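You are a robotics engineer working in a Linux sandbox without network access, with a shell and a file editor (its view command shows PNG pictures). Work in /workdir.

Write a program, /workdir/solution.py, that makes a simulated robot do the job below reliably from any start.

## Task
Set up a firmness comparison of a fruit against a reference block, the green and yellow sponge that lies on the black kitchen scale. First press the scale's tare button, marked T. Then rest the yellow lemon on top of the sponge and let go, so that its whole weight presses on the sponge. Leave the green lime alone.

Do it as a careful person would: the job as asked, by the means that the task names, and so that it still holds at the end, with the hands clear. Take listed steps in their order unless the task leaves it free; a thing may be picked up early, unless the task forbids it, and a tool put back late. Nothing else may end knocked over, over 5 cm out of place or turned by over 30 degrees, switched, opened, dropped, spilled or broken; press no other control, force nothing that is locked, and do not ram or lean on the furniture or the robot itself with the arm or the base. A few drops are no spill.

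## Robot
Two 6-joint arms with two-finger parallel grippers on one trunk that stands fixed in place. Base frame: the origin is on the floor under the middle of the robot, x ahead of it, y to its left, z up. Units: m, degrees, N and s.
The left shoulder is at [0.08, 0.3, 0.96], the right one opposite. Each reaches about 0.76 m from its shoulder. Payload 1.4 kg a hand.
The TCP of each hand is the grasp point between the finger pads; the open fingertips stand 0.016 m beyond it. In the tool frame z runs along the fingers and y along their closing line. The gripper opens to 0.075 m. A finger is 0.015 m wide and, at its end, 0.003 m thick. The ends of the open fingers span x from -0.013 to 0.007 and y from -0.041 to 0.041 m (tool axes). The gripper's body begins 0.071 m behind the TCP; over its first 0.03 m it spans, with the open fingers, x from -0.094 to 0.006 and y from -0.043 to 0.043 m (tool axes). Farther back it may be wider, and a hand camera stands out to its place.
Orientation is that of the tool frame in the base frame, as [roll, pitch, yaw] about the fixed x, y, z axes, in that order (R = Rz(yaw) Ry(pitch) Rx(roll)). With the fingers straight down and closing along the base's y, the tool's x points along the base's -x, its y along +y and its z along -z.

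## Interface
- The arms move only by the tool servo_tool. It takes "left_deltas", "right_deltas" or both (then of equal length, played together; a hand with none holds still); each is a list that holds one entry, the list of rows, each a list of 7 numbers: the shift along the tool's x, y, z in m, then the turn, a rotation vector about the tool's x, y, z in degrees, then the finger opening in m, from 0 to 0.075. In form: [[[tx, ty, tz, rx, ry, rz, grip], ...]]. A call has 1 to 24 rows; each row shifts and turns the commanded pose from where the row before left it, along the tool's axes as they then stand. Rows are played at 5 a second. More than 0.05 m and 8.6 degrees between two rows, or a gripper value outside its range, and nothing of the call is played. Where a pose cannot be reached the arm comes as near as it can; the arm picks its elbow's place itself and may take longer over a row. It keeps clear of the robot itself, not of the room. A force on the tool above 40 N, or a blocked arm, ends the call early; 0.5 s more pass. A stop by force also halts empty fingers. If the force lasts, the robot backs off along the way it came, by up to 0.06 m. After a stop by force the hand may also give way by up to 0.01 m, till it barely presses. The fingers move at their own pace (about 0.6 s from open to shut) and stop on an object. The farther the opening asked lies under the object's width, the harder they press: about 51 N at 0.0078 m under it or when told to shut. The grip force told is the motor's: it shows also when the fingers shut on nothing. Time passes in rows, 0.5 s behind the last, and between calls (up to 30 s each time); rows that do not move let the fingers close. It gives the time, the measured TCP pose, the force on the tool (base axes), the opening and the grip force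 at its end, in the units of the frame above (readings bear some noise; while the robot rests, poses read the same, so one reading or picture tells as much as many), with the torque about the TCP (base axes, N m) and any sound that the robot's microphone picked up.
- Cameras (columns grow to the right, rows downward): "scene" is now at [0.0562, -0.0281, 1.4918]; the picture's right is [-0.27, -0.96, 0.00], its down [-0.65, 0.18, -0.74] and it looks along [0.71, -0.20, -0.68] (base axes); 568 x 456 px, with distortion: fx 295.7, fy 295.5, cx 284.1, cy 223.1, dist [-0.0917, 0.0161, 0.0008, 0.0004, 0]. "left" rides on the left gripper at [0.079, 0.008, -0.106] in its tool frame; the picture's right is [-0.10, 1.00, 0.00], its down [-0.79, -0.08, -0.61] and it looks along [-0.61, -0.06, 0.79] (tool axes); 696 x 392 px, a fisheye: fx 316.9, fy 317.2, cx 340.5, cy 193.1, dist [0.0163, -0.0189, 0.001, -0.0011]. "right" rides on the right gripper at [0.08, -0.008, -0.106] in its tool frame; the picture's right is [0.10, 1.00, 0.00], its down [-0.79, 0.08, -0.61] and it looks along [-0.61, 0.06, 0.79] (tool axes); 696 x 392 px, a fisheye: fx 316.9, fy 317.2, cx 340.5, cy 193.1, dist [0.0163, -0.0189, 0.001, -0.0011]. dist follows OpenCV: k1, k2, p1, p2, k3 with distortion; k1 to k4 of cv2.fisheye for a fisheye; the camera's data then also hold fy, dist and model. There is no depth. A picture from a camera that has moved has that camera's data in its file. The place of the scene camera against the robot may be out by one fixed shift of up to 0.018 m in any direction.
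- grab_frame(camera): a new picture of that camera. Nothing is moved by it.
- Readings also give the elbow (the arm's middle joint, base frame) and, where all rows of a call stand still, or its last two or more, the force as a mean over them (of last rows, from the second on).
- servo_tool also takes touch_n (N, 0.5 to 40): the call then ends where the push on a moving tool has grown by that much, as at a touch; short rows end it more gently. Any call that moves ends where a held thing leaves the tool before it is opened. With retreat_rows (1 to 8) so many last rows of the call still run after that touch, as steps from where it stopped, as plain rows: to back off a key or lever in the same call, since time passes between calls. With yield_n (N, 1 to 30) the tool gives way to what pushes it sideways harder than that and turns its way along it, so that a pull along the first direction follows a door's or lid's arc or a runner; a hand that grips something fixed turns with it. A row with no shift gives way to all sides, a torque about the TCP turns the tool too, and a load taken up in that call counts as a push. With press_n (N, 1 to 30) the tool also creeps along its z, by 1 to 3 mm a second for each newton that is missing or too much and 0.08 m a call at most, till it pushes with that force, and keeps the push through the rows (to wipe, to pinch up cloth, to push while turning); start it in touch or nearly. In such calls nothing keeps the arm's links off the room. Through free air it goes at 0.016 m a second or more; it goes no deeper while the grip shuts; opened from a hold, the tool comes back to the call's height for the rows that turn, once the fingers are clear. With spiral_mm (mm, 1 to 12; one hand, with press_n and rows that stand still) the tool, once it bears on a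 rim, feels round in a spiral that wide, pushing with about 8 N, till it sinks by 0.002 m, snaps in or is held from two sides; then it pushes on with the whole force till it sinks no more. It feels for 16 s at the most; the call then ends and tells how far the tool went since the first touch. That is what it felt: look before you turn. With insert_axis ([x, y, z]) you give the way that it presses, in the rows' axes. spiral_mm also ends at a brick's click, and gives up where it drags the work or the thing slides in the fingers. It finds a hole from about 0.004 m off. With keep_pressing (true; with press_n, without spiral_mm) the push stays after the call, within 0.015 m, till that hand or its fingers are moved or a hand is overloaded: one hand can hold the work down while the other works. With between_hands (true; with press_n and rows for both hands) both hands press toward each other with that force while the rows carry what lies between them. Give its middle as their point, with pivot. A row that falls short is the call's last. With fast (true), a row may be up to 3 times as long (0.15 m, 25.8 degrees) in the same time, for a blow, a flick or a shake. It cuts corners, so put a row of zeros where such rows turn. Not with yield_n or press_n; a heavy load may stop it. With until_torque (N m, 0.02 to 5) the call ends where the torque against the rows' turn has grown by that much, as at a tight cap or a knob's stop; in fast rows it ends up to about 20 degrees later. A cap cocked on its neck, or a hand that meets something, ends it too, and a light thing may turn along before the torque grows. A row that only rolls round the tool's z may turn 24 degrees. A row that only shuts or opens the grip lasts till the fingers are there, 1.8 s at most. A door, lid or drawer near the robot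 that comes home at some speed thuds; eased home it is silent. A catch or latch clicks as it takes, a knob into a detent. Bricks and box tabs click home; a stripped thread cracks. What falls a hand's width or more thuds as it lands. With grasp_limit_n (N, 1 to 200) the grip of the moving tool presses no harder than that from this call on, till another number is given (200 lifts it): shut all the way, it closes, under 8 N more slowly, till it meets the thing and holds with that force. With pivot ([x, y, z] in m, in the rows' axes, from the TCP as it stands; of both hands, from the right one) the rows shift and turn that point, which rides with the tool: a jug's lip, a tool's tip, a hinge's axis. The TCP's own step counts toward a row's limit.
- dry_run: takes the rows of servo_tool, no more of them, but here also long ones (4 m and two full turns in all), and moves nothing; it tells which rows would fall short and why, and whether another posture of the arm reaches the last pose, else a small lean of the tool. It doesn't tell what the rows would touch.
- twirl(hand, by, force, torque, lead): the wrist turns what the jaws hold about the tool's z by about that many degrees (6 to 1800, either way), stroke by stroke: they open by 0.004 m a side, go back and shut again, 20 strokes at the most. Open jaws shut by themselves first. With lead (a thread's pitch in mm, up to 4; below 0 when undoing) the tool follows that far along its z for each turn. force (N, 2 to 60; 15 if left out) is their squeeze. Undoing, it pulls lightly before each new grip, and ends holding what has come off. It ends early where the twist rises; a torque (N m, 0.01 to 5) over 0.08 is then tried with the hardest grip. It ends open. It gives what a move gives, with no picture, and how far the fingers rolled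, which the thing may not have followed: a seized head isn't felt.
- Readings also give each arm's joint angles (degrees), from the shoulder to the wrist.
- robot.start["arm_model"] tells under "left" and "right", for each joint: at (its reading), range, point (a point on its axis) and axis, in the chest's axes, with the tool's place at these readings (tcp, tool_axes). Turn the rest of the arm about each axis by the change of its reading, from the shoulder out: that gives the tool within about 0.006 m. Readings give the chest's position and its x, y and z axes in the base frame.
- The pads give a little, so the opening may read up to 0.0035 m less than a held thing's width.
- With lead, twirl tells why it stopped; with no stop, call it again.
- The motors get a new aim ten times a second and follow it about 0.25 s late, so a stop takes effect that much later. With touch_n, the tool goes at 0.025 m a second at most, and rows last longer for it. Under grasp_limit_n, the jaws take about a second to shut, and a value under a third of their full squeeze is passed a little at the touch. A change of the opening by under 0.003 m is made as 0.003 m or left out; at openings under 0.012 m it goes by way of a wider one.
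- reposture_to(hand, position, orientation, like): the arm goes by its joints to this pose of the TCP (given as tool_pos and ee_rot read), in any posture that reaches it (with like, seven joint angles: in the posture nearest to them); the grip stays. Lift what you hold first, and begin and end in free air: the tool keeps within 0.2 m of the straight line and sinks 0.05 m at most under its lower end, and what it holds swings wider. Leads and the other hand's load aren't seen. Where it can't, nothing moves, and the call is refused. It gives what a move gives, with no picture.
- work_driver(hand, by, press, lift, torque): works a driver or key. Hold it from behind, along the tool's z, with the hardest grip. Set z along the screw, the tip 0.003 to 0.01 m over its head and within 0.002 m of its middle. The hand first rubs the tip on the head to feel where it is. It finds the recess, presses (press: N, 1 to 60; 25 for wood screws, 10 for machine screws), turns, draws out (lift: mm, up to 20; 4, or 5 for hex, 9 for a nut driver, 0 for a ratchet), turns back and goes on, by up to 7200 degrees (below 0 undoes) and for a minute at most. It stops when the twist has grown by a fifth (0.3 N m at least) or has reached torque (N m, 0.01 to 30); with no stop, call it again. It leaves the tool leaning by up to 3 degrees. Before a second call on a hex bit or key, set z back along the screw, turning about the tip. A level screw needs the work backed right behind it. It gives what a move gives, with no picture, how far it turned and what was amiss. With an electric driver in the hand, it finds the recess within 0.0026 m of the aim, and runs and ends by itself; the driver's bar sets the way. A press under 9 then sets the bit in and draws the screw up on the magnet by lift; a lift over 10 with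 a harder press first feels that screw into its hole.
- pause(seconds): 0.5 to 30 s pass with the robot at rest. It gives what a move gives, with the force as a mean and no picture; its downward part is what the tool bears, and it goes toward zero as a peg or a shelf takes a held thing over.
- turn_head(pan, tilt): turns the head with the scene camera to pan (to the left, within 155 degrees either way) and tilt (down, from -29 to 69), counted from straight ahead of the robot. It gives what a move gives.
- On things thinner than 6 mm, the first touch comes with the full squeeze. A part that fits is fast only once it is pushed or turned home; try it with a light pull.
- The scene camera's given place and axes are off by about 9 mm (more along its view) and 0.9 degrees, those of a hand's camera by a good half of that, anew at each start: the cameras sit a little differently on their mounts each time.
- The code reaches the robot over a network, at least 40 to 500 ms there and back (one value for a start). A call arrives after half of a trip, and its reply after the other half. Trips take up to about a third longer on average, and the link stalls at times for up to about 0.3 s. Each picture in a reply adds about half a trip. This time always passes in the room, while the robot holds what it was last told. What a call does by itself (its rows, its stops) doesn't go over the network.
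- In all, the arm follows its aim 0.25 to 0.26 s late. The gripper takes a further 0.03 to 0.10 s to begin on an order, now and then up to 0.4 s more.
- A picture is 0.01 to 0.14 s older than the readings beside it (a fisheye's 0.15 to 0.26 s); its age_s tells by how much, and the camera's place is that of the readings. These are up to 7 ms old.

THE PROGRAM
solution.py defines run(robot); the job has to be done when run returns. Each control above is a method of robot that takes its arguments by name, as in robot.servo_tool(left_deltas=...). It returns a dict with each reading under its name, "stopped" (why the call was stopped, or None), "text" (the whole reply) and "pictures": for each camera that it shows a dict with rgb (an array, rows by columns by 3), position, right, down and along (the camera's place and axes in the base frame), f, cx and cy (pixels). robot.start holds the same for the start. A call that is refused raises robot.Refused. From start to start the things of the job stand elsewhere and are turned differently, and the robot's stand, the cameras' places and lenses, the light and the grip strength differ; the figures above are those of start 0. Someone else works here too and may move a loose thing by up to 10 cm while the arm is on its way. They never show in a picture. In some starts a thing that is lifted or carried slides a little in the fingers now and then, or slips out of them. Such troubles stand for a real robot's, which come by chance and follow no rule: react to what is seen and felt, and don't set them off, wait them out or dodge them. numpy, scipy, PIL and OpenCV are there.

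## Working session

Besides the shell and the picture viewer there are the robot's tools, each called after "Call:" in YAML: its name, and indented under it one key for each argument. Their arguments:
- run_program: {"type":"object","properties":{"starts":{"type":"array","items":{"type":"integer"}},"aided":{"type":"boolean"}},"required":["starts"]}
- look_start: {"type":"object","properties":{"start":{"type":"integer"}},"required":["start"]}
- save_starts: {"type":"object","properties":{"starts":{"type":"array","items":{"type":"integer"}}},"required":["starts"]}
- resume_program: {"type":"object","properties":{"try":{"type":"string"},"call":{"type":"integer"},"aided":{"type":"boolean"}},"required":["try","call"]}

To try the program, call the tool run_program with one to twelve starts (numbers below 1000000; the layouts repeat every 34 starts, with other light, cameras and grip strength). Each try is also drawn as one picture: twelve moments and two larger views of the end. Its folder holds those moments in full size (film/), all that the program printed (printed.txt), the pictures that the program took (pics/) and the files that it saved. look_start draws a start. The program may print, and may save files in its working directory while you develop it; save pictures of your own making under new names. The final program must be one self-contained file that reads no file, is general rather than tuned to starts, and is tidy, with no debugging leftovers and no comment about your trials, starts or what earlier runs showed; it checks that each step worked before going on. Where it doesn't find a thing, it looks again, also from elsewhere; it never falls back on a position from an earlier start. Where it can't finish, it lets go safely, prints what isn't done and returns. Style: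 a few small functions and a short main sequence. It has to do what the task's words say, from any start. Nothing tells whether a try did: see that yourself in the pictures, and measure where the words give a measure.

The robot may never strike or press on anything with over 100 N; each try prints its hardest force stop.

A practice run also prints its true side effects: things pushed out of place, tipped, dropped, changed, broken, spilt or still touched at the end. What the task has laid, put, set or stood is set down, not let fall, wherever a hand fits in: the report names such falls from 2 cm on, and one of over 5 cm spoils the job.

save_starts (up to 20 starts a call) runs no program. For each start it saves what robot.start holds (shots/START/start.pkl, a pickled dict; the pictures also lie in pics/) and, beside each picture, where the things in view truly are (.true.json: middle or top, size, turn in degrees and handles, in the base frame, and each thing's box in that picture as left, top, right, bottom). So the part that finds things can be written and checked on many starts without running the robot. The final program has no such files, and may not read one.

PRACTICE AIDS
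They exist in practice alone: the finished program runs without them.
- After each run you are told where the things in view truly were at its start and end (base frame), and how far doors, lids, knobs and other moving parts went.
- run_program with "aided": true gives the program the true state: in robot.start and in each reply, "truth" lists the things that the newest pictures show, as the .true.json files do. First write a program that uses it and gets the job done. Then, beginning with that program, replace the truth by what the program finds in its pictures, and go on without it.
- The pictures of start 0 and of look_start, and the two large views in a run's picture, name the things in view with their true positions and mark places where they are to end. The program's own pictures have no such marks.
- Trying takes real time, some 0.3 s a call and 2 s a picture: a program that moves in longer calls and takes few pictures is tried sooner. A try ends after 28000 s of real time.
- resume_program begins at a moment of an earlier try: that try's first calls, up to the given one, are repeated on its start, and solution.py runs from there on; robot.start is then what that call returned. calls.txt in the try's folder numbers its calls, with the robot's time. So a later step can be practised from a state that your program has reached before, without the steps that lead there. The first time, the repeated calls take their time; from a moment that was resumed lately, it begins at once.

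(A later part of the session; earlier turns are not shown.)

Call:
run_program:
  starts: [0]
  aided: true

```text
start 0: the program ran to its end; ended at 46 s after 39 calls; force stops 0; side effects: none; picture: runs/003_start0/film.png
truly, at the start (base frame, m): kitchen scale tare button middle [0.531, 0.019, 0.929], slid to -0.0 (shut 0.0, open 0.002); lemon middle [0.546, -0.067, 0.938]; sponge middle [0.635, 0.074, 0.944]; lime middle [0.507, 0.234, 0.933]; measuring jug middle [0.51, -0.315, 0.982], turned -90.0 degrees; top sink run drawer middle [0.624, 0.105, 0.787], slid to 0.0 (shut 0.0, open 0.475); kitchen scale middle [0.617, 0.074, 0.919], turned -90.0 degrees; right sink run cupboard door middle [0.426, -0.445, 0.515], turned to 0.0 degrees (shut 0.0, open 94.0); kettle switch middle [0.649, -0.503, 0.948], turned to 0.0 degrees (shut 0.0, open 14.0); second sink run drawer middle [0.624, 0.105, 0.641], slid to 0.0 (shut 0.0, open 0.475)
truly, at the end (base frame, m): kitchen scale tare button middle [0.531, 0.019, 0.929], slid to -0.0 (shut 0.0, open 0.002); lemon middle [0.546, -0.067, 0.938]; sponge middle [0.635, 0.074, 0.944]; kitchen scale middle [0.617, 0.074, 0.919], turned -90.0 degrees; lime middle [0.507, 0.234, 0.933]; top sink run drawer middle [0.624, 0.105, 0.787], slid to 0.0 (shut 0.0, open 0.475); measuring jug middle [0.51, -0.315, 0.982], turned -90.0 degrees; orange middle [0.811, -0.138, 0.953]; second sink run drawer middle [0.624, 0.105, 0.641], slid to 0.0 (shut 0.0, open 0.475); white fruit bowl middle [0.857, -0.156, 0.934], turned -90.0 degrees; orange middle [0.856, -0.202, 0.953]; orange middle [0.905, -0.14, 0.953]; kettle switch middle [0.649, -0.503, 0.948], turned to 0.0 degrees (shut 0.0, open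 14.0)
truly, parts that move: kitchen scale tare button slides from 0 (shut) to 2 (open) mm: -0 at the start, -0 to -0 on the way, -0 at the end; top sink run drawer slides from 0 (shut) to 475 (open) mm: 0 at the start, 0 to 0 on the way, 0 at the end; right sink run cupboard door turns from 0 (shut) to 94 (open) degrees: 0 at the start, 0 to 0 on the way, 0 at the end; kettle switch turns from 0 (shut) to 14 (open) degrees: 0 at the start, 0 to 0 on the way, 0 at the end; second sink run drawer slides from 0 (shut) to 475 (open) mm: 0 at the start, 0 to 0 on the way, 0 at the end
-0.0263  0.0437 -0.0075] [0.1885 1.254  6.7305] [-4.3, 0.6, -3.8] None [] 37.1
left cmd [0.5309 0.0318 0.9819] err [-0.026   0.0433 -0.0066] [0.1429 1.1649 6.7302] [-2.2, 1.4, -2.8] None [] 38.1
left cmd [0.5229 0.0238 0.9739] err [-0.0242  0.0452 -0.0082] [0.4199 1.6983 6.532 ] [6.5, -2.2, 1.3] None [] 39.8
left cmd [0.5229 0.0238 0.9289] err [-0.0238  0.0447  0.0327] [0.3015 1.6469 6.4741] [4.1, -1.6, 1.3] stopped in row 3 (left hand): the force on the tool changed by as much as was asked; the commanded pose now lies on the row's line, as far along as the tool got [] 41.6
t: 41.6
left_tool_pos: [0.4991, 0.0685, 0.9616]
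left_ee_rot: [-179.4, 34.4, 156.0]
left_contact_force: [4.1, -1.6, 1.3]
left_torque: [0.0, 0.02, 0.01]
left_width: 0.0
left_gripper_force: 39.4
left_joint angles: [28.1, 28.2, 0.0, 77.4, 40.0, 91.7, 3.3]
left_elbow: [0.1879, 0.2319, 1.1928]
right_tool_pos: [0.2483, -0.4695, 1.0991]
right_ee_rot: [-179.6, 25.0, 139.9]
right_contact_force: [0.4, -0.2, 0.4]
right_torque: [0.03, 0.04, 0.0]
right_width: 0.075
right_gripper_force: 0.0
right_joint angles: [-41.9, -11.4, 0.0, 87.6, 78.8, 89.6, -1.7]
right_elbow: [0.0361, -0.2789, 1.2189]
left joints allow a turn about the tool's z of: [120.0, -110.0]
chest position: [0.0001, 0.0001, 0.9601]
chest axes: [[1.0, 0.0, 0.0], [0.0, 1.0, 0.0], [0.0, 0.0, 1.0]]
head pan, tilt: [0.1, 50.0]
stopped in row 3 (left hand): the force on the tool changed by as much as was asked; the commanded pose now lies on the row's line, as far along as the tool got
t: 43.5
left_tool_pos: [0.4988, 0.0681, 0.9615]
left_ee_rot: [-179.4, 34.4, 155.9]
left_contact_force: [4.5, -1.1, 1.3]
left_mean force: [3.69, -1.6, 1.13]
left_torque: [0.04, 0.01, 0.01]
left_width: 0.0
left_gripper_force: 39.2
left_joint angles: [28.1, 28.2, 0.0, 77.4, 40.0, 91.7, 3.4]
left_elbow: [0.1879, 0.2319, 1.1928]
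right_tool_pos: [0.2483, -0.4695, 1.0991]
right_ee_rot: [-179.6, 25.0, 139.9]
right_contact_force: [0.3, 0.1, 0.6]
right_mean force: [0.37, 0.16, 0.02]
right_torque: [-0.03, -0.02, -0.03]
right_width: 0.075
right_gripper_force: 0.1
right_joint angles: [-41.9, -11.4, 0.0, 87.6, 78.8, 89.6, -1.7]
right_elbow: [0.0361, -0.2789, 1.2189]
left joints allow a turn about the tool's z of: [120.0, -110.0]
chest position: [0.0001, 0.0001, 0.9601]
chest axes: [[1.0, 0.0, 0.0], [0.0, 1.0, 0.0], [0.0, 0.0, 1.0]]
head pan, tilt: [0.1, 50.0]
left cmd [0.5229 0.0238 0.9839] err [-0.0009  0.0015  0.0069] [-0.6101 -1.0333  0.5204] [-8.3, 5.5, -4.2] None [] 44.9
```

```bash
cd /workdir; ls runs/003_start0 runs/003_start0/pics; cut -c1-260 runs/003_start0/printed.txt | grep -v -E '^(left_|right_|chest|head|t:)'; cat runs/003_start0/calls.txt | cut -c1-200| head -20
```

```text
runs/003_start0:
calls.txt
film
film.png
log.pkl
pics
printed.txt
solution.py

runs/003_start0/pics:
000_left.json
000_left.png
000_right.json
000_right.png
000_scene.json
000_scene.png
007_scene.json
007_scene.png
009_left.json
009_left.png
012_left.json
012_left.png
014_left.json
014_left.png
020_left.json
020_left.png
021_scene.json
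021_scene.png
036_left.json
036_left.png
038_left.json
038_left.png
041_left.json
041_left.png
044_left.json
044_left.png
045_scene.json
045_scene.png
{'name': 'kitchen scale tare button', 'centre': [0.531, 0.019, 0.929], 'handles': [[0.531, 0.019, 0.931]], 'moves': 'slides', 'axis': [0.0, 0.0, -1.0], 'now': -0.0, 'shut_open': [0.0, 0.002]}
left cmd [0.2886 0.3008 1.03  ] err [ 0.0006  0.0006 -0.0033] [-0.0986  0.8    -0.0167] [-0.3, -1.0, -3.5] None [] 1.9
left cmd [0.25 0.47 1.1 ] err [-0.001  -0.0008 -0.0008] [ 0.0876  0.4627 -0.4319] [-1.3, -2.6, -3.5] None [] 4.3
right cmd [ 0.2795 -0.2439  1.03  ] err [-0.0008 -0.0001 -0.0035] [0.0979 0.8001 0.1167] [3.7, -0.5, 1.2] None [] 6.4
right cmd [ 0.25 -0.47  1.1 ] err [-0.002   0.0012 -0.0023] [-0.149   0.3866 -0.2684] [-1.1, 2.8, -4.0] None [] 9.2
right joints allow a turn about the tool's z of: [130.0, -120.0]
dict_keys(['stopped', 'text', 't', 'left_tool_pos', 'left_ee_rot', 'left_contact_force', 'left_torque', 'left_width', 'left_gripper_force', 'left_joint angles', 'left_elbow', 'right_tool_pos', 'right_ee_rot', 'right_contact_force', 'right_torque', 'right_width
taken
left cmd [0.4977 0.0389 1.1244] err [-0.0126  0.0359  0.0028] [-1.7732 -1.9047  7.1743] [-1.9, 1.6, -2.3] None [] 15.8
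left cmd [0.5229 0.0238 1.0039] err [-0.0264  0.0434 -0.0021] [-0.1405  0.9723  6.8128] [2.2, -2.1, 2.0] None [] 18.1
left cmd [0.5229 0.0238 1.0039] err [-0.0265  0.0436 -0.0022] [-0.02    1.0242  6.5714] [-0.8, 0.3, -0.4] None [] 20.2
left cmd [0.5229 0.0238 1.0039] err [-0.0264  0.0436 -0.0022] [-0.02    1.0242  6.5714] [-0.6, -0.1, 0.1] None [] 21.8
left cmd [0.5229 0.0238 1.0039] err [-0.0264  0.0436 -0.0022] [-0.02    1.0242  6.5714] [-1.3, -0.2, -0.1] None [] 22.8
left cmd [0.5229 0.0238 1.0039] err [-0.0264  0.0436 -0.0022] [-0.02    1.0242  6.5714] [-1.4, 0.3, 0.5] None [] 23.8
left cmd [0.5229 0.0238 0.9739] err [-0.0253  0.0428 -0.0029] [0.0258 1.1132 6.5718] [4.9, -2.5, 2.9] None [] 25.0
left cmd [0.5249 0.0238 0.9739] err [-0.027   0.0431 -0.0032] [0.0715 1.2022 6.5722] [-4.4, 1.9, -1.0] None [] 27.0
left cmd [0.5269 0.0238 0.9739] err [-0.0274  0.0428 -0.001 ] [-0.1114  0.8462  6.5706] [-5.5, 1.9, -2.4] None [] 28.0
left cmd [0.5289 0.0238 0.9739] err [-0.027   0.0431 -0.0005] [-0.2034  0.6681  6.6698] [-3.6, 2.6, -2.3] None [] 29.0
left cmd [0.5309 0.0238 0.9739] err [-0.027   0.0435 -0.0004] [-0.1769  0.5418  6.7279] [-6.3, 1.7, -3.3] None [] 30.0
left cmd [0.5309 0.0258 0.9739] err [-0.0259  0.0429 -0.0004] [-0.1769  0.5418  6.7279] [-2.7, -0.4, -0.4] None [] 31.0
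left cmd [0.5309 0.0278 0.9739] err [-0.0252  0.0426 -0.0002] [-0.249   0.579   6.6694] [-1.0, 0.5, 0.9] None [] 32.0
left cmd [0.5309 0.0298 0.9739] err [-0.0244  0.0423 -0.0004] [-0.1769  0.5418  6.7279] [0.4, 0.3, -0.3] None [] 33.0
left cmd [0.5309 0.0318 0.9739] err [-0.0254  0.0424 -0.0034] [0.0515 0.9869 6.7295] [0.4, -0.7, 0.0] None [] 34.1
left cmd [0.5309 0.0318 0.9759] err [-0.0257  0.0425 -0.0054] [0.0972 1.0759 6.7299] [-1.5, 0.1, -1.4] None [] 35.1
left cmd [0.5309 0.0318 0.9779] err [-0.0263  0.0435 -0.0076] [0.1885 1.254  6.7305] [-1.5, -0.2, -1.9] None [] 36.1
left cmd [0.5309 0.0318 0.9799] err [-0.0263  0.0437 -0.0075] [0.1885 1.254  6.7305] [-4.3, 0.6, -3.8] None [] 37.1
left cmd [0.5309 0.0318 0.9819] err [-0.026   0.0433 -0.0066] [0.1429 1.1649 6.7302] [-2.2, 1.4, -2.8] None [] 38.1
left cmd [0.5229 0.0238 0.9739] err [-0.0242  0.0452 -0.0082] [0.4199 1.6983 6.532 ] [6.5, -2.2, 1.3] None [] 39.8
left cmd [0.5229 0.0238 0.9289] err [-0.0238  0.0447  0.0327] [0.3015 1.6469 6.4741] [4.1, -1.6, 1.3] stopped in row 3 (left hand): the force on the tool changed by as much as was asked; the commanded pose now lies on the row's line, as far along as the tool g
left joints allow a turn about the tool's z of: [120.0, -110.0]
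stopped in row 3 (left hand): the force on the tool changed by as much as was asked; the commanded pose now lies on the row's line, as far along as the tool got
left joints allow a turn about the tool's z of: [120.0, -110.0]
left cmd [0.5229 0.0238 0.9839] err [-0.0009  0.0015  0.0069] [-0.6101 -1.0333  0.5204] [-8.3, 5.5, -4.2] None [] 44.9
1 1.9 s servo_tool
2 4.3 s servo_tool
3 6.4 s servo_tool
4 9.2 s servo_tool
5 10.7 s turn_head
6 11.1 s grab_frame
7 15.8 s servo_tool
8 16.1 s grab_frame
9 18.1 s servo_tool
10 18.4 s grab_frame
11 20.2 s servo_tool
12 20.6 s grab_frame
13 21.8 s servo_tool
14 22.8 s servo_tool
15 23.8 s servo_tool
16 25.0 s servo_tool
17 25.4 s grab_frame
18 25.8 s grab_frame
19 27.0 s servo_tool
20 28.0 s servo_tool
```

View /workdir/runs/003_start0/film.png

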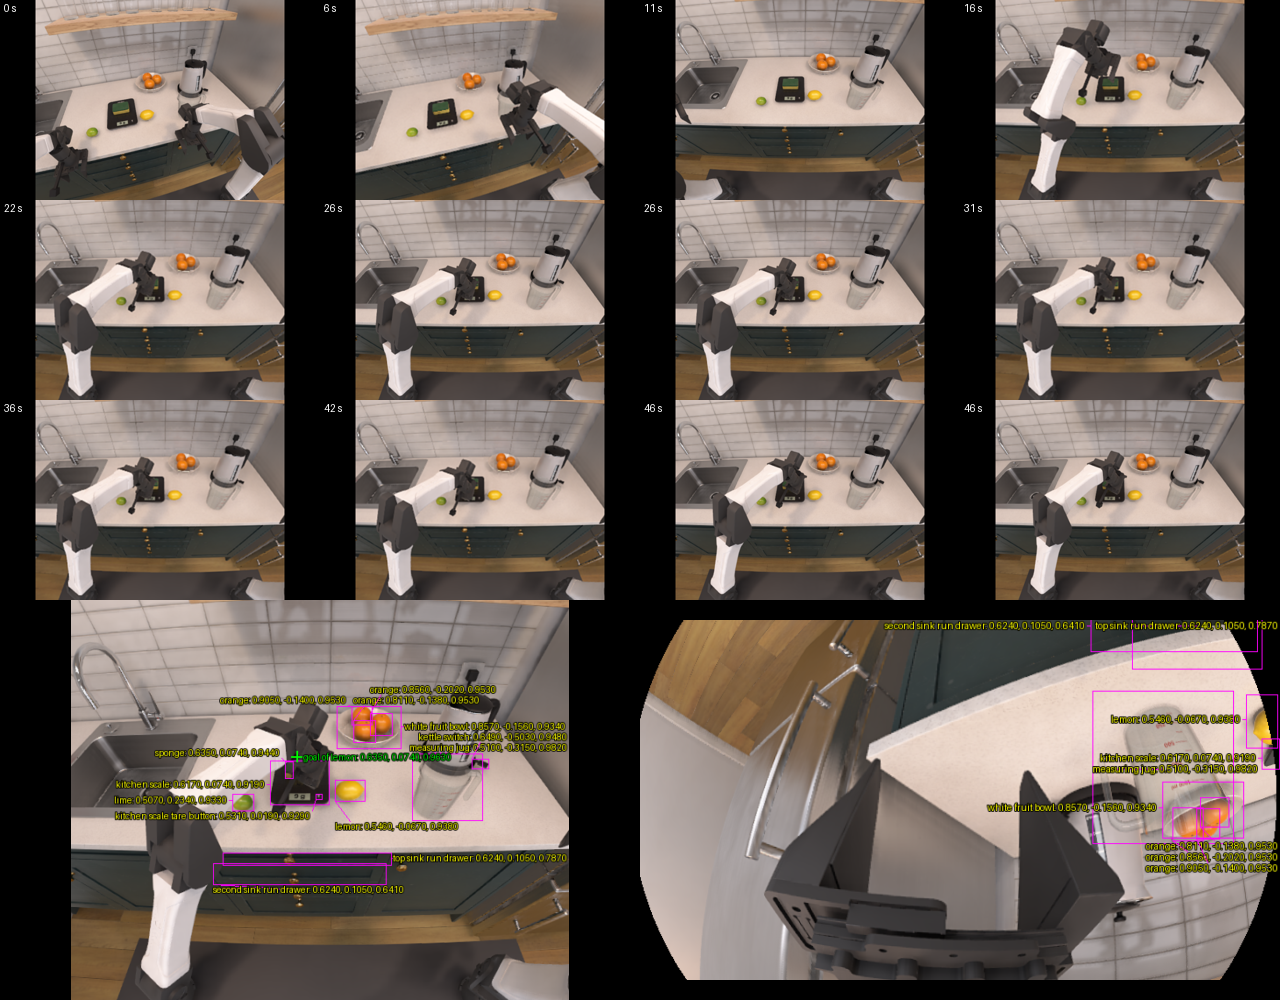

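```bash
cd /workdir; cat > dev/mont.py <<'E'
import sys,cv2,numpy as np
out=sys.argv[1];cols=int(sys.argv[2]);sc=float(sys.argv[3]);ims=[]
for f in sys.argv[4:]:
    im=cv2.imread(f)
    if 'left' in f.split('/')[-1] or 'right' in f.split('/')[-1]: im=im[::-1,::-1].copy()
    c=np.zeros((max(im.shape[0],392),696,3),np.uint8);c[:im.shape[0],:im.shape[1]]=im[:,:696]
    cv2.putText(c,f.split('/')[1][-9:]+' '+f.split('/')[-1][:-4],(5,20),0,.6,(0,0,255),2)
    ims.append(c)
h=max(i.shape[0] for i in ims)
ims=[np.vstack([i,np.zeros((h-i.shape[0],696,3),np.uint8)]) for i in ims]
while len(ims)%cols: ims.append(ims[0]*0)
m=np.vstack([np.hstack(ims[i:i+cols]) for i in range(0,len(ims),cols)])
cv2.imwrite(out,cv2.resize(m,None,fx=sc,fy=sc,interpolation=cv2.INTER_AREA))
E
P=runs/003_start0/pics; python3 dev/mont.py dev/z.png 2 1 $P/009_left.png $P/012_left.png $P/020_left.png $P/044_left.png; python3 -c "
import cv2
cv2.imwrite('dev/z2.png',cv2.resize(cv2.imread('$P/007_scene.png')[60:330],None,fx=2.5,fy=2.5,interpolation=cv2.INTER_CUBIC))"
```

```text
(no output)
```

View /workdir/dev/z.png

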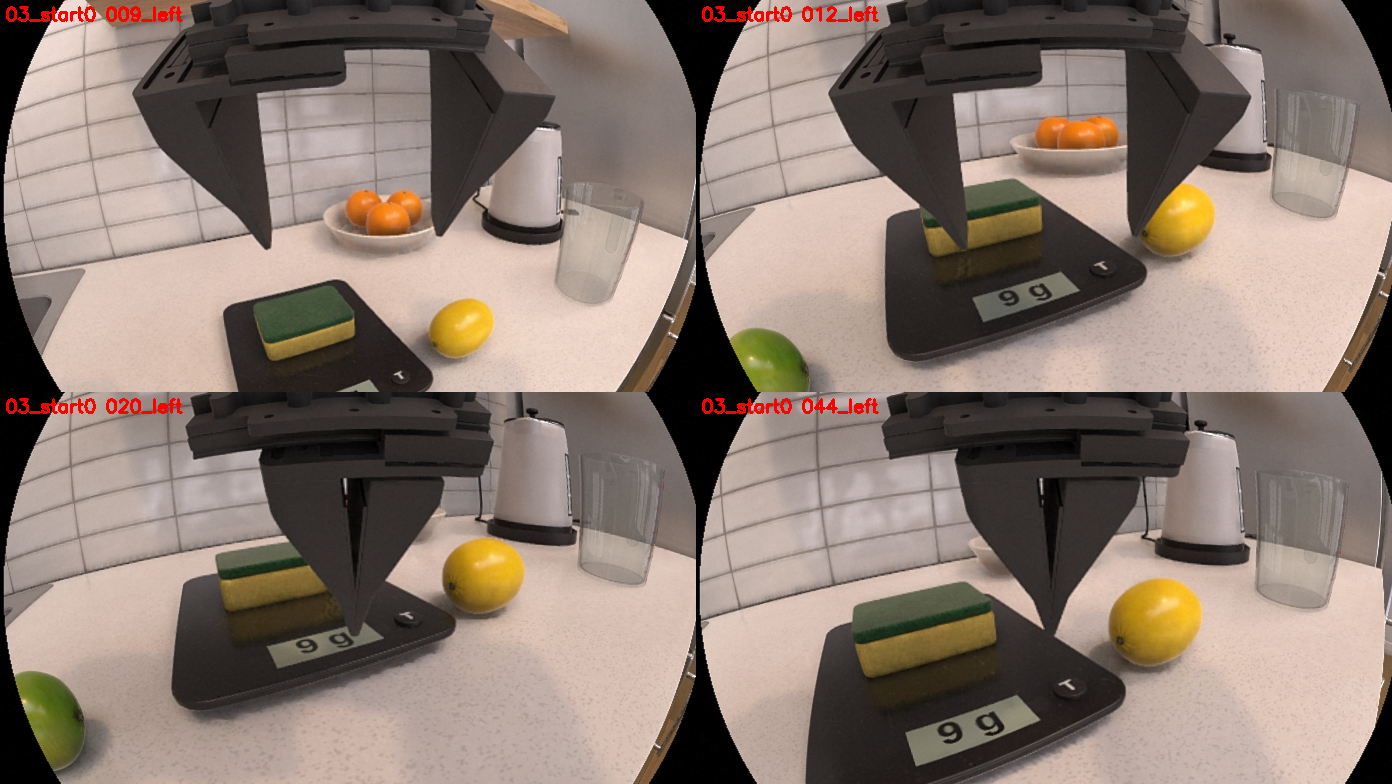

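View /workdir/dev/z2.png

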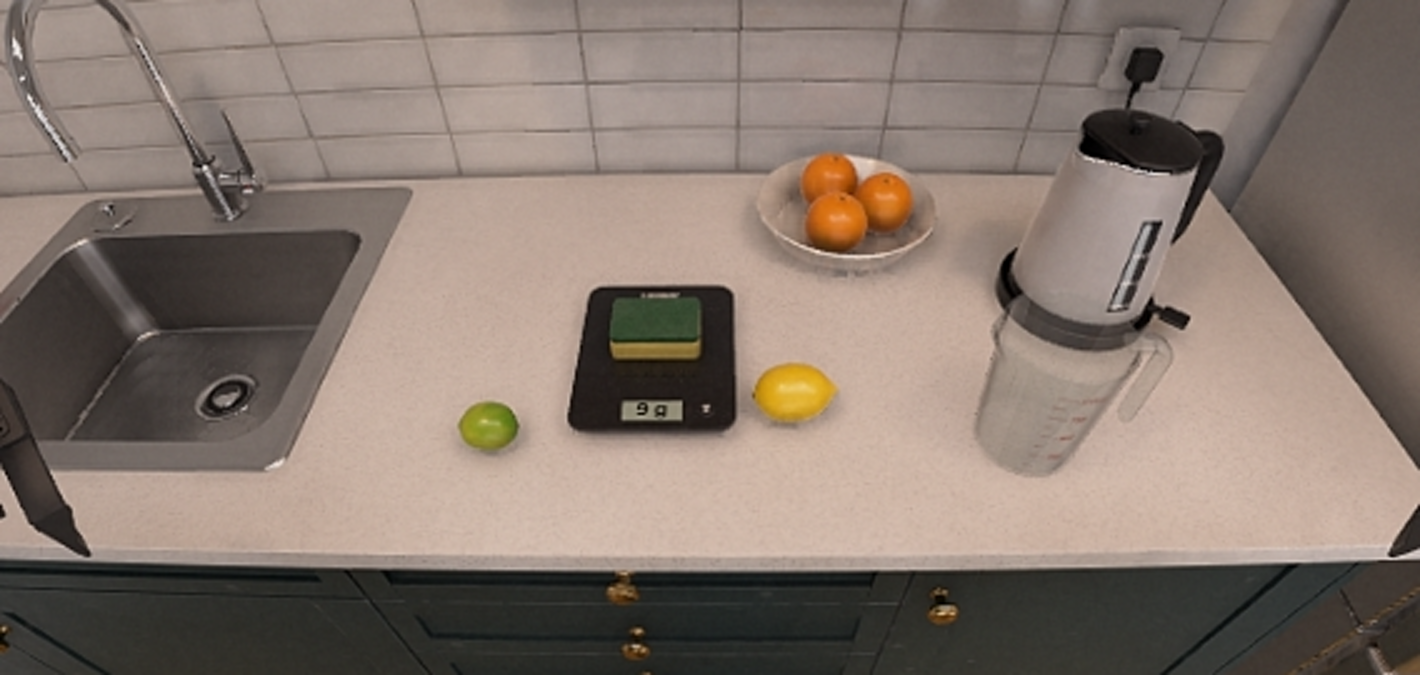

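```bash
cd /workdir; cat > dev/geo.py <<'E'
import numpy as np,cv2,pickle
from scipy.spatial.transform import Rotation as Rot
from scipy.optimize import least_squares
np.set_printoptions(precision=4,suppress=True,linewidth=160)
def K(p): return np.array([[p['f'],0,p['cx']],[0,p['fy'],p['cy']],[0,0,1.]])
def axes(p): return Rot.from_matrix(np.column_stack([p['right'],p['down'],p['along']])).as_matrix()
def rays(p,px):
    px=np.asarray(px,float).reshape(-1,1,2);d=np.asarray(p['dist'],float)
    u=(cv2.fisheye.undistortPoints(px,K(p),d) if p['model']=='fisheye' else cv2.undistortPoints(px,K(p),d)).reshape(-1,2)
    r=np.c_[u,np.ones(len(u))];return r/np.linalg.norm(r,axis=1,keepdims=True)
def projc(p,c):
    c=np.asarray(c,float).reshape(-1,1,3);d=np.asarray(p['dist'],float);z=np.zeros(3)
    return (cv2.fisheye.projectPoints(c,z,z,K(p),d) if p['model']=='fisheye' else cv2.projectPoints(c,z,z,K(p),d))[0].reshape(-1,2)
def proj(p,X,pos=None,R=None):
    pos=p['position'] if pos is None else pos;R=axes(p) if R is None else R
    return projc(p,(np.asarray(X).reshape(-1,3)-pos)@R)
E
cat > dev/t1.py <<'E'
import sys;sys.path.insert(0,'dev')
from geo import *
L=pickle.load(open('runs/003_start0/log.pkl','rb'))
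ims=[]
for r in L:
    if 'left' in r['pictures']:
        p=r['pictures']['left']
        print([k for k in r if k not in('pictures',)][:8]);break
P=[r['pictures']['left'] for r in L if 'left' in r['pictures']]
def rect(c,a,b,z,n=40):
    t=np.linspace(-1,1,n)
    return np.array([[c[0]+a*u,c[1]+b*v,z] for u,v in [(x,-1) for x in t]+[(x,1) for x in t]+[(-1,x) for x in t]+[(1,x) for x in t]])
M=np.vstack([rect((.617,.074),.11,.085,.928),rect((.635,.074),.03,.045,.96),[[.531,.019,.931]]])
for p in (P[0],P[1],P[3],P[-1]):
    im=p['rgb'][:,:,::-1].copy()
    for u in proj(p,M): cv2.circle(im,tuple(np.round(u).astype(int)),1,(0,0,255),-1)
    ims.append(im[::-1,::-1])
cv2.imwrite('dev/z.png',np.vstack([np.hstack(ims[:2]),np.hstack(ims[2:])]))
cv2.imwrite('dev/z2.png',cv2.resize(P[-1]['rgb'][::-1,::-1,::-1][160:392,100:520],None,fx=3.5,fy=3.5,interpolation=cv2.INTER_CUBIC))
E
python3 dev/t1.py
```

```text
['stopped', 'text', 'taken', 'truth']
```

View /workdir/dev/z.png

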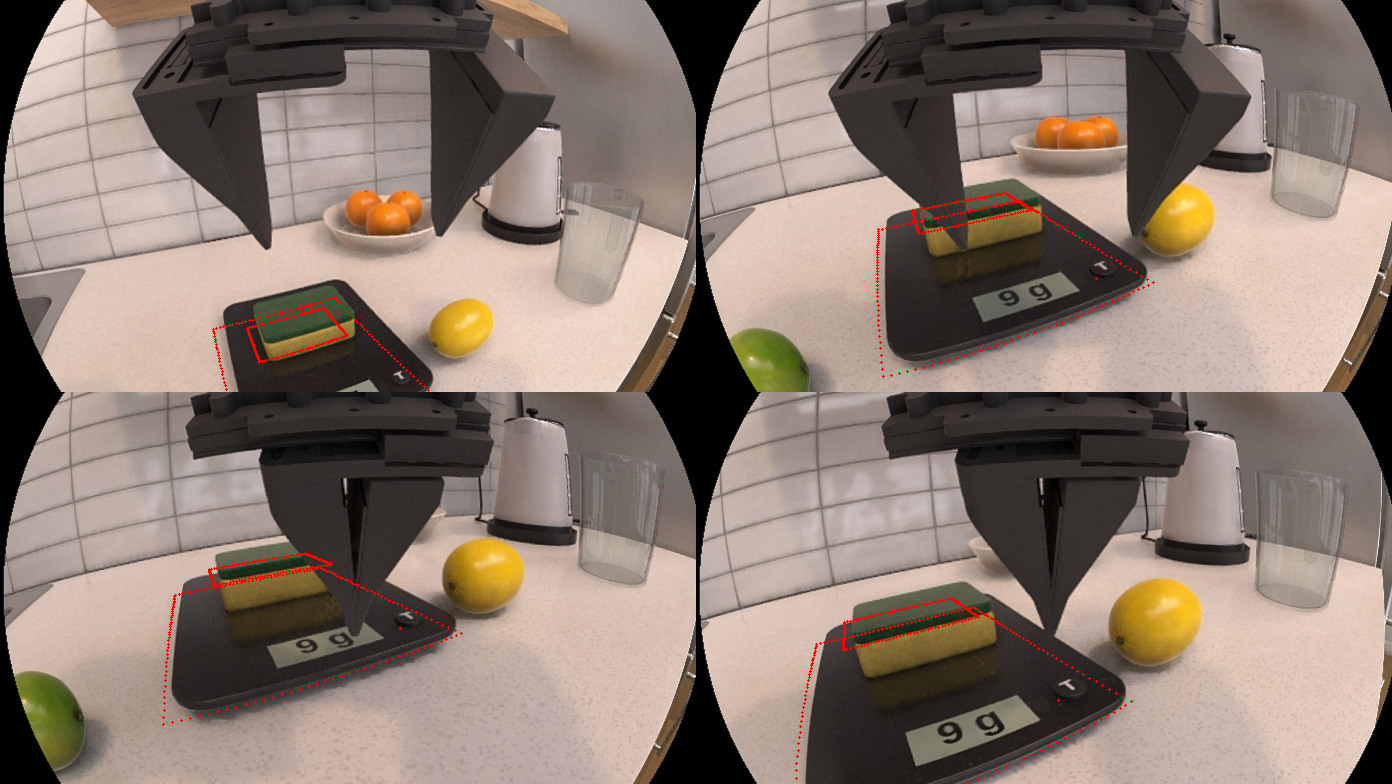

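View /workdir/dev/z2.png

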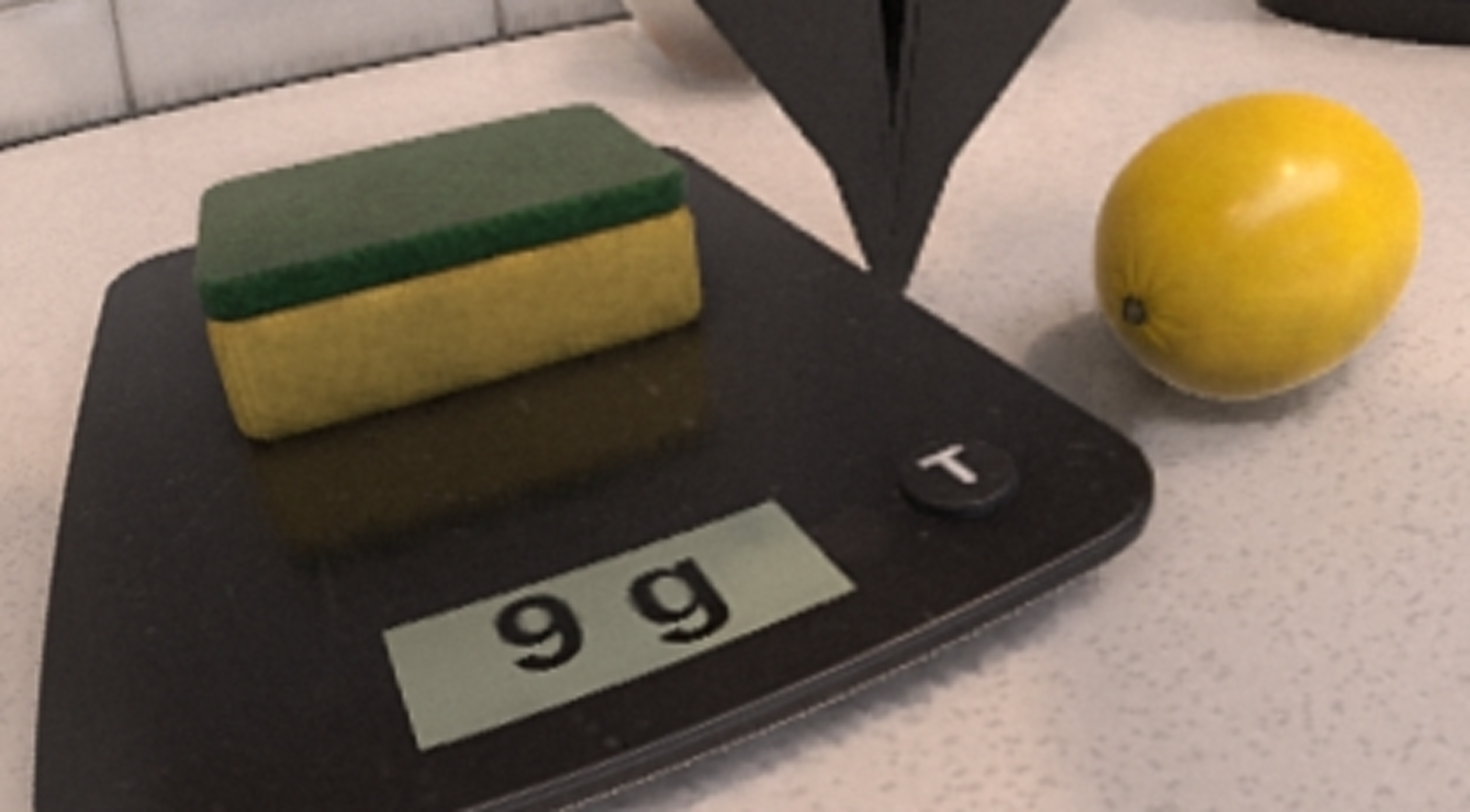

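```bash
cd /workdir; cat > dev/t2.py <<'E'
import sys;sys.path.insert(0,'dev')
from geo import *
import json,os
for s in range(34):
    if not os.path.exists(f'shots/{s}/start.pkl'): continue
    d=pickle.load(open(f'shots/{s}/start.pkl','rb'));p=d['pictures']['scene'];im=p['rgb']
    T={t['name']:t for t in json.load(open(f'shots/{s}/pics/000_scene.true.json'))['things']}
    def col(n,fx=.5,fy=.5,r=2):
        l,t,rr,b=T[n]['box'];x=int(l+(rr-l)*fx);y=int(t+(b-t)*fy)
        return np.median(im[y-r:y+r+1,x-r:x+r+1].reshape(-1,3),0).astype(int)
    l,t,r,b=T['kitchen scale tare button']['box']
    ray=axes(p)@rays(p,[[(l+r)/2,(t+b)/2]])[0];X=p['position']+ray*(.93-p['position'][2])/ray[2]
    # given mounts
    out=[]
    for h in('left','right'):
        R=Rot.from_euler('xyz',d[h+'_ee_rot'],degrees=True).as_matrix();q=d['pictures'][h]
        out.append(R.T@(q['position']-d[h+'_tool_pos']));
    print(s,'err',((X-T['kitchen scale tare button']['centre'])*1000)[:2].round(),'lem',col('lemon',.5,.65),'green',col('sponge',.5,.3),'yel',col('sponge',.5,.85,1),'blk',col('kitchen scale',.5,.6),'cnt',col('kitchen scale',.5,-.2),p['f'],im.shape[:2],q['f'],q['rgb'].shape[:2],(out[0]*1000).round(),(out[1]*1000).round())
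E
python3 dev/t2.py
```

```text
0 err [-21. -17.] lem [225 179  53] green [54 72 47] yel [134 110  56] blk [35 29 24] cnt [191 167 153] 295.7 (456, 568) 316.9 (392, 696) [  79.    8. -106.] [  80.   -8. -106.]
1 err [13. -9.] lem [247 199  68] green [75 90 57] yel [150 121  56] blk [50 39 29] cnt [231 198 171] 314.8 (456, 568) 316.9 (392, 696) [  79.    7. -107.] [  80.   -8. -106.]
2 err [ -2. -13.] lem [255 218  91] green [70 92 60] yel [166 138  63] blk [47 40 31] cnt [228 203 181] 320.6 (456, 568) 316.9 (392, 696) [  79.    8. -107.] [  80.   -8. -106.]
3 err [1. 6.] lem [254 230  80] green [ 81 109  72] yel [175 155  78] blk [58 51 42] cnt [253 236 215] 279.8 (456, 568) 316.9 (392, 696) [  80.    8. -107.] [  79.   -7. -106.]
4 err [18.  3.] lem [254 193  62] green [67 79 48] yel [139 107  48] blk [46 35 24] cnt [221 180 152] 266.8 (456, 568) 316.9 (392, 696) [  79.    8. -107.] [  79.   -8. -106.]
5 err [15.  1.] lem [233 177  41] green [58 74 47] yel [136 111  56] blk [37 30 24] cnt [200 169 150] 254.3 (456, 568) 316.9 (392, 696) [  79.    8. -107.] [  80.   -8. -106.]
6 err [ -1. -10.] lem [250 210  82] green [78 97 61] yel [156 126  59] blk [53 42 33] cnt [240 212 189] 296.5 (456, 568) 316.9 (392, 696) [  80.    8. -107.] [  79.   -8. -106.]
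7 err [0. 7.] lem [248 207  75] green [67 89 60] yel [158 132  66] blk [45 38 33] cnt [227 202 188] 279.0 (456, 568) 316.9 (392, 696) [  79.    8. -107.] [  79.   -8. -106.]
8 err [16. -7.] lem [232 186  62] green [57 77 53] yel [135 111  57] blk [39 34 30] cnt [201 179 169] 336.2 (456, 568) 316.9 (392, 696) [  80.    8. -107.] [  79.   -8. -106.]
9 err [ 2. 21.] lem [217 163  43] green [52 65 40] yel [126 100  48] blk [36 28 20] cnt [184 154 136] 329.1 (456, 568) 316.9 (392, 696) [  79.    7. -107.] [  80.   -8. -106.]
10 err [-4.  3.] lem [218 169  33] green [56 76 50] yel [140 116  55] blk [37 31 25] cnt [194 173 160] 309.4 (456, 568) 316.9 (392, 696) [  78.    7. -107.] [  80.   -8. -106.]
11 err [ 7. -2.] lem [241 191  58] green [71 89 57] yel [153 122  55] blk [49 38 29] cnt [229 199 178] 257.1 (456, 568) 316.9 (392, 696) [  80.    9. -107.] [  79.   -8. -106.]
12 err [24. 27.] lem [246 195  44] green [66 88 60] yel [151 126  61] blk [46 41 37] cnt [217 194 180] 324.2 (456, 568) 316.9 (392, 696) [  80.    8. -107.] [  79.   -8. -106.]
13 err [-5.  7.] lem [233 191  63] green [58 81 55] yel [135 113  60] blk [39 35 31] cnt [200 180 172] 325.0 (456, 568) 316.9 (392, 696) [  79.    7. -107.] [  80.   -8. -106.]
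14 err [15. -3.] lem [230 191  68] green [61 82 50] yel [131 109  49] blk [41 34 26] cnt [209 186 160] 309.7 (456, 568) 316.9 (392, 696) [  80.    9. -107.] [  79.   -8. -106.]
15 err [10. -1.] lem [226 171  45] green [58 77 50] yel [132 107  54] blk [38 31 26] cnt [203 178 161] 264.5 (456, 568) 316.9 (392, 696) [  80.    9. -107.] [  79.   -8. -106.]
16 err [ 6. 18.] lem [243 184  44] green [60 79 48] yel [150 118  54] blk [41 33 26] cnt [217 183 162] 279.9 (456, 568) 316.9 (392, 696) [  79.    7. -107.] [  79.   -7. -105.]
17 err [-13.  11.] lem [209 166  41] green [47 67 44] yel [121 102  51] blk [32 28 23] cnt [176 160 147] 314.7 (456, 568) 316.9 (392, 696) [  79.    7. -107.] [  80.   -7. -106.]
18 err [-2. 11.] lem [241 192  51] green [59 79 54] yel [141 115  58] blk [38 32 27] cnt [202 180 170] 273.7 (456, 568) 316.9 (392, 696) [  80.    7. -107.] [  80.   -7. -106.]
19 err [14. -7.] lem [231 179  36] green [59 79 48] yel [133 108  48] blk [38 33 24] cnt [207 181 157] 286.9 (456, 568) 316.9 (392, 696) [  79.    8. -107.] [  77.   -8. -103.]
20 err [  6. -10.] lem [225 172  35] green [57 75 47] yel [114  93  42] blk [37 31 24] cnt [189 164 144] 319.2 (456, 568) 316.9 (392, 696) [  80.    7. -107.] [  79.   -7. -106.]
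22 err [  2. -13.] lem [249 184  30] green [71 92 58] yel [156 126  63] blk [46 38 32] cnt [240 207 182] 328.6 (456, 568) 316.9 (392, 696) [  79.    8. -107.] [  79.   -8. -106.]
23 err [ 3. -2.] lem [219 168  35] green [60 80 55] yel [125 104  54] blk [38 31 29] cnt [203 179 169] 284.2 (456, 568) 316.9 (392, 696) [  79.    8. -106.] [  79.   -8. -106.]
24 err [15.  3.] lem [255 251 117] green [ 97 122  82] yel [195 160  80] blk [65 53 44] cnt [255 255 237] 265.5 (456, 568) 316.9 (392, 696) [  80.    7. -107.] [  79.   -7. -106.]
25 err [ 8. -9.] lem [247 193  34] green [64 89 59] yel [151 124  60] blk [43 37 32] cnt [227 202 185] 312.0 (456, 568) 316.9 (392, 696) [  80.    9. -107.] [  79.   -8. -106.]
26 err [-14.  -0.] lem [220 174  53] green [61 84 57] yel [99 87 48] blk [41 34 31] cnt [210 191 181] 266.6 (456, 568) 316.9 (392, 696) [  79.    8. -107.] [  80.   -8. -106.]
27 err [ 10. -26.] lem [255 236  85] green [ 86 115  79] yel [185 165  89] blk [56 50 42] cnt [255 248 233] 275.0 (456, 568) 316.9 (392, 696) [  79.    8. -107.] [  79.   -8. -106.]
28 err [1. 9.] lem [255 233  95] green [ 85 112  74] yel [173 147  71] blk [60 51 42] cnt [251 233 213] 286.0 (456, 568) 316.9 (392, 696) [  80.    8. -106.] [  79.   -7. -106.]
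29 err [21. -6.] lem [235 189  51] green [66 87 55] yel [132 107  48] blk [42 35 27] cnt [215 191 168] 297.9 (456, 568) 316.9 (392, 696) [  81.    8. -107.] [  79.   -8. -106.]
30 err [25.  4.] lem [255 223  87] green [77 93 60] yel [175 137  62] blk [55 42 31] cnt [241 204 181] 265.4 (456, 568) 316.9 (392, 696) [  79.    7. -107.] [  80.   -8. -106.]
31 err [-14. -11.] lem [251 189  50] green [73 88 57] yel [143 106  47] blk [49 38 28] cnt [233 194 172] 281.4 (456, 568) 316.9 (392, 696) [  79.    8. -107.] [  80.   -8. -106.]
32 err [12. -5.] lem [244 196  56] green [61 83 57] yel [145 122  60] blk [42 36 30] cnt [212 190 179] 335.1 (456, 568) 316.9 (392, 696) [  80.    8. -107.] [  79.   -8. -106.]
33 err [-6. -5.] lem [255 195  55] green [60 77 48] yel [147 118  55] blk [41 33 26] cnt [213 179 160] 290.0 (456, 568) 316.9 (392, 696) [  79.    8. -107.] [  80.   -8. -106.]
```

```bash
cd /workdir; cat > dev/t3.py <<'E'
import sys;sys.path.insert(0,'dev')
from geo import *
from scipy.spatial import ConvexHull
from scipy import ndimage as ni
L=pickle.load(open('runs/003_start0/log.pkl','rb'))
P=[r['pictures']['left'] for r in L if 'left' in r['pictures']]
def slab(a,b,r,zs):
    t=np.radians(np.linspace(0,90,6));pts=[]
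    for sx in(-1,1):
        for sy in(-1,1):
            for z in zs: pts+=list(np.c_[sx*(a-r+r*np.cos(t)),sy*(b-r+r*np.sin(t)),np.full(6,z)])
    return np.array(pts)
def norm(p):
    im=cv2.resize(p['rgb'],None,fx=2,fy=2,interpolation=cv2.INTER_CUBIC).astype(np.float32)
    w=np.percentile(im.reshape(-1,3)[::37],85,axis=0);return cv2.GaussianBlur(im/w.astype(np.float32),(0,0),1)
def contour(p,mask,near):
    cs,_=cv2.findContours(mask.astype(np.uint8),cv2.RETR_EXTERNAL,cv2.CHAIN_APPROX_NONE)
    cs=[c for c in cs if cv2.contourArea(c)>30]
    u=proj(p,near)[0]*2
    c=max(cs,key=lambda c:cv2.pointPolygonTest(c,(float(u[0]),float(u[1])),True))
    return (c[:,0].astype(float)-.5)/2
def dist(p,px,X,pos,R):
    r=rays(p,px);m=r.mean(0);A=Rot.align_vectors([[0,0,1]],[m/np.linalg.norm(m)])[0].as_matrix()
    r=r@A.T;c=(X-pos)@R@A.T
    e=ConvexHull(c[:,:2]/c[:,2:]).equations
    return ((r[:,:2]/r[:,2:])@e[:,:2].T+e[:,2]).max(1)*p['f']
data=[];vis=[]
for p in (P[0],P[1],P[2],P[-1]):
    n=norm(p);R_,G,B=n[...,0],n[...,1],n[...,2]
    green=(G-np.maximum(R_,B)>.035)&(G<.6)
    yel=(np.minimum(R_,G)-B>.17)
    dark=n.max(2)<.42
    holes=ni.binary_fill_holes(dark)&~dark
    v=np.zeros(n.shape,np.uint8);v[green]=(0,200,0);v[yel]=(0,255,255);v[dark&~green]=(90,0,0);v[holes&~green&~yel]=(255,255,255)
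    vis.append(v[::-2,::-2])
    d={'green':contour(p,green,[.635,.074,.965]),'lemon':contour(p,yel,[.546,-.067,.945])}
    d['sponge']=contour(p,ni.binary_closing(green|yel,iterations=2),[.635,.074,.955])
    if p is not P[0]:
        d['disp']=contour(p,holes,[.531,.074,.93])
    ii=ni.label(holes&(n.min(2)>.42))[0]
    u=proj(p,[.531,.019,.937])[0]*2
    cen=np.array(ni.center_of_mass(holes,ii,range(1,ii.max()+1)))[:,::-1]
    d['T']=(cen[np.argmin(np.linalg.norm(cen-u,axis=1))]-.5)/2
    m=n.max(2)<.5
    d['plate']=contour(p,ni.binary_opening(m,iterations=3),[.57,.1,.93])
    data.append((p,d))
cv2.imwrite('dev/z.png',np.vstack([np.hstack(vis[:2]),np.hstack(vis[2:])]))
names='dx dw dh rs zg sx sy zt rp zp tx la lb'.split()
g0=np.array([.531,.031,.014,.008,.953,.03,.045,.96,.015,.92,.531,.038,.029])
th,ph=np.meshgrid(np.linspace(0,np.pi,19),np.linspace(0,2*np.pi,32,endpoint=False))
def models(g):
    dx,dw,dh,rs,zg,sx,sy,zt,rp,zp,tx,la,lb=g
    e=np.c_[la*np.cos(th.ravel()),lb*(np.sin(th)*np.cos(ph)).ravel(),lb*(np.sin(th)*np.sin(ph)).ravel()]
    e=np.vstack([e,[.047,0,0]])@Rot.from_euler('z',-84,degrees=True).as_matrix().T+[.546,-.067,.9385]
    return {'disp':slab(dh,dw,1e-4,[.9285])+[dx,.074,0],'green':slab(sx,sy,rs,[zg,zt])+[.635,.074,0],'sponge':slab(sx,sy,rs,[.928,zt])+[.635,.074,0],'plate':slab(.11,.085,rp,[zp,.928])+[.617,.074,0],'lemon':e}
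def res(x):
    g=x[:len(g0)];M=models(g);out=[(g-g0)/.01]
    for i,(p,d) in enumerate(data):
        c=x[len(g0)+6*i:][:6];pos=p['position']+c[:3];R=Rot.from_rotvec(c[3:]).as_matrix()@axes(p)
        for k in M:
            if k in d:
                px=d[k][::max(1,len(d[k])//60)]
                if k=='plate':
                    px=d[k][::6];px=px[(px[:,1]<PL[i])&(px[:,1]>2)]
                out.append(dist(p,px,M[k],pos,R))
        out.append(3*(proj(p,[g[10],.019,.931],pos,R)[0]-d['T']))
    return np.concatenate(out)
PL=[130,150,150,130]
x=np.r_[g0,np.zeros(6*len(data))]
for fs in(8,2,.6):
    s=least_squares(res,x,loss='cauchy',f_scale=fs,x_scale=.01,max_nfev=40);x=s.x
print(dict(zip(names,x.round(4))));print(np.median(abs(s.fun)))
vis=[]
for i,(p,d) in enumerate(data):
    c=x[len(g0)+6*i:][:6];print('pos err',c[:3]*1000,'rot',np.degrees(c[3:]))
    pos=p['position']+c[:3];R=Rot.from_rotvec(c[3:]).as_matrix()@axes(p)
    im=cv2.resize(p['rgb'][:,:,::-1],None,fx=2,fy=2,interpolation=cv2.INTER_CUBIC)
    for k,X in models(x[:len(g0)]).items():
        for u in proj(p,X,pos,R): cv2.circle(im,tuple(np.round(u*2+.5).astype(int)),1,(0,0,255),-1)
    vis.append(im[::-1,::-1][300:,200:1100])
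cv2.imwrite('dev/z2.png',np.vstack([np.hstack(vis[:2]),np.hstack(vis[2:])]))
E
time python3 dev/t3.py
```

```text
{'dx': np.float64(0.506), 'dw': np.float64(0.0382), 'dh': np.float64(0.0016), 'rs': np.float64(0.0046), 'zg': np.float64(0.9496), 'sx': np.float64(0.0392), 'sy': np.float64(0.0504), 'zt': np.float64(0.96), 'rp': np.float64(-0.0), 'zp': np.float64(0.9071), 'tx': np.float64(0.5355), 'la': np.float64(0.0503), 'lb': np.float64(0.0365)}
0.2513200473613746
pos err [-27.9958 -14.0802 -21.1211] rot [ 1.6398 -0.8323  4.2006]
pos err [ -5.8869   5.5931 -18.8698] rot [ 0.1521 -0.9371  1.1768]
pos err [ -5.8318   5.1702 -18.2722] rot [ 0.2248 -0.8474  1.2423]
pos err [ -6.7785  16.9942 -18.7413] rot [-1.285  -1.5686  0.1316]
real	0m14.404s
user	0m21.421s
sys	0m0.168s
```

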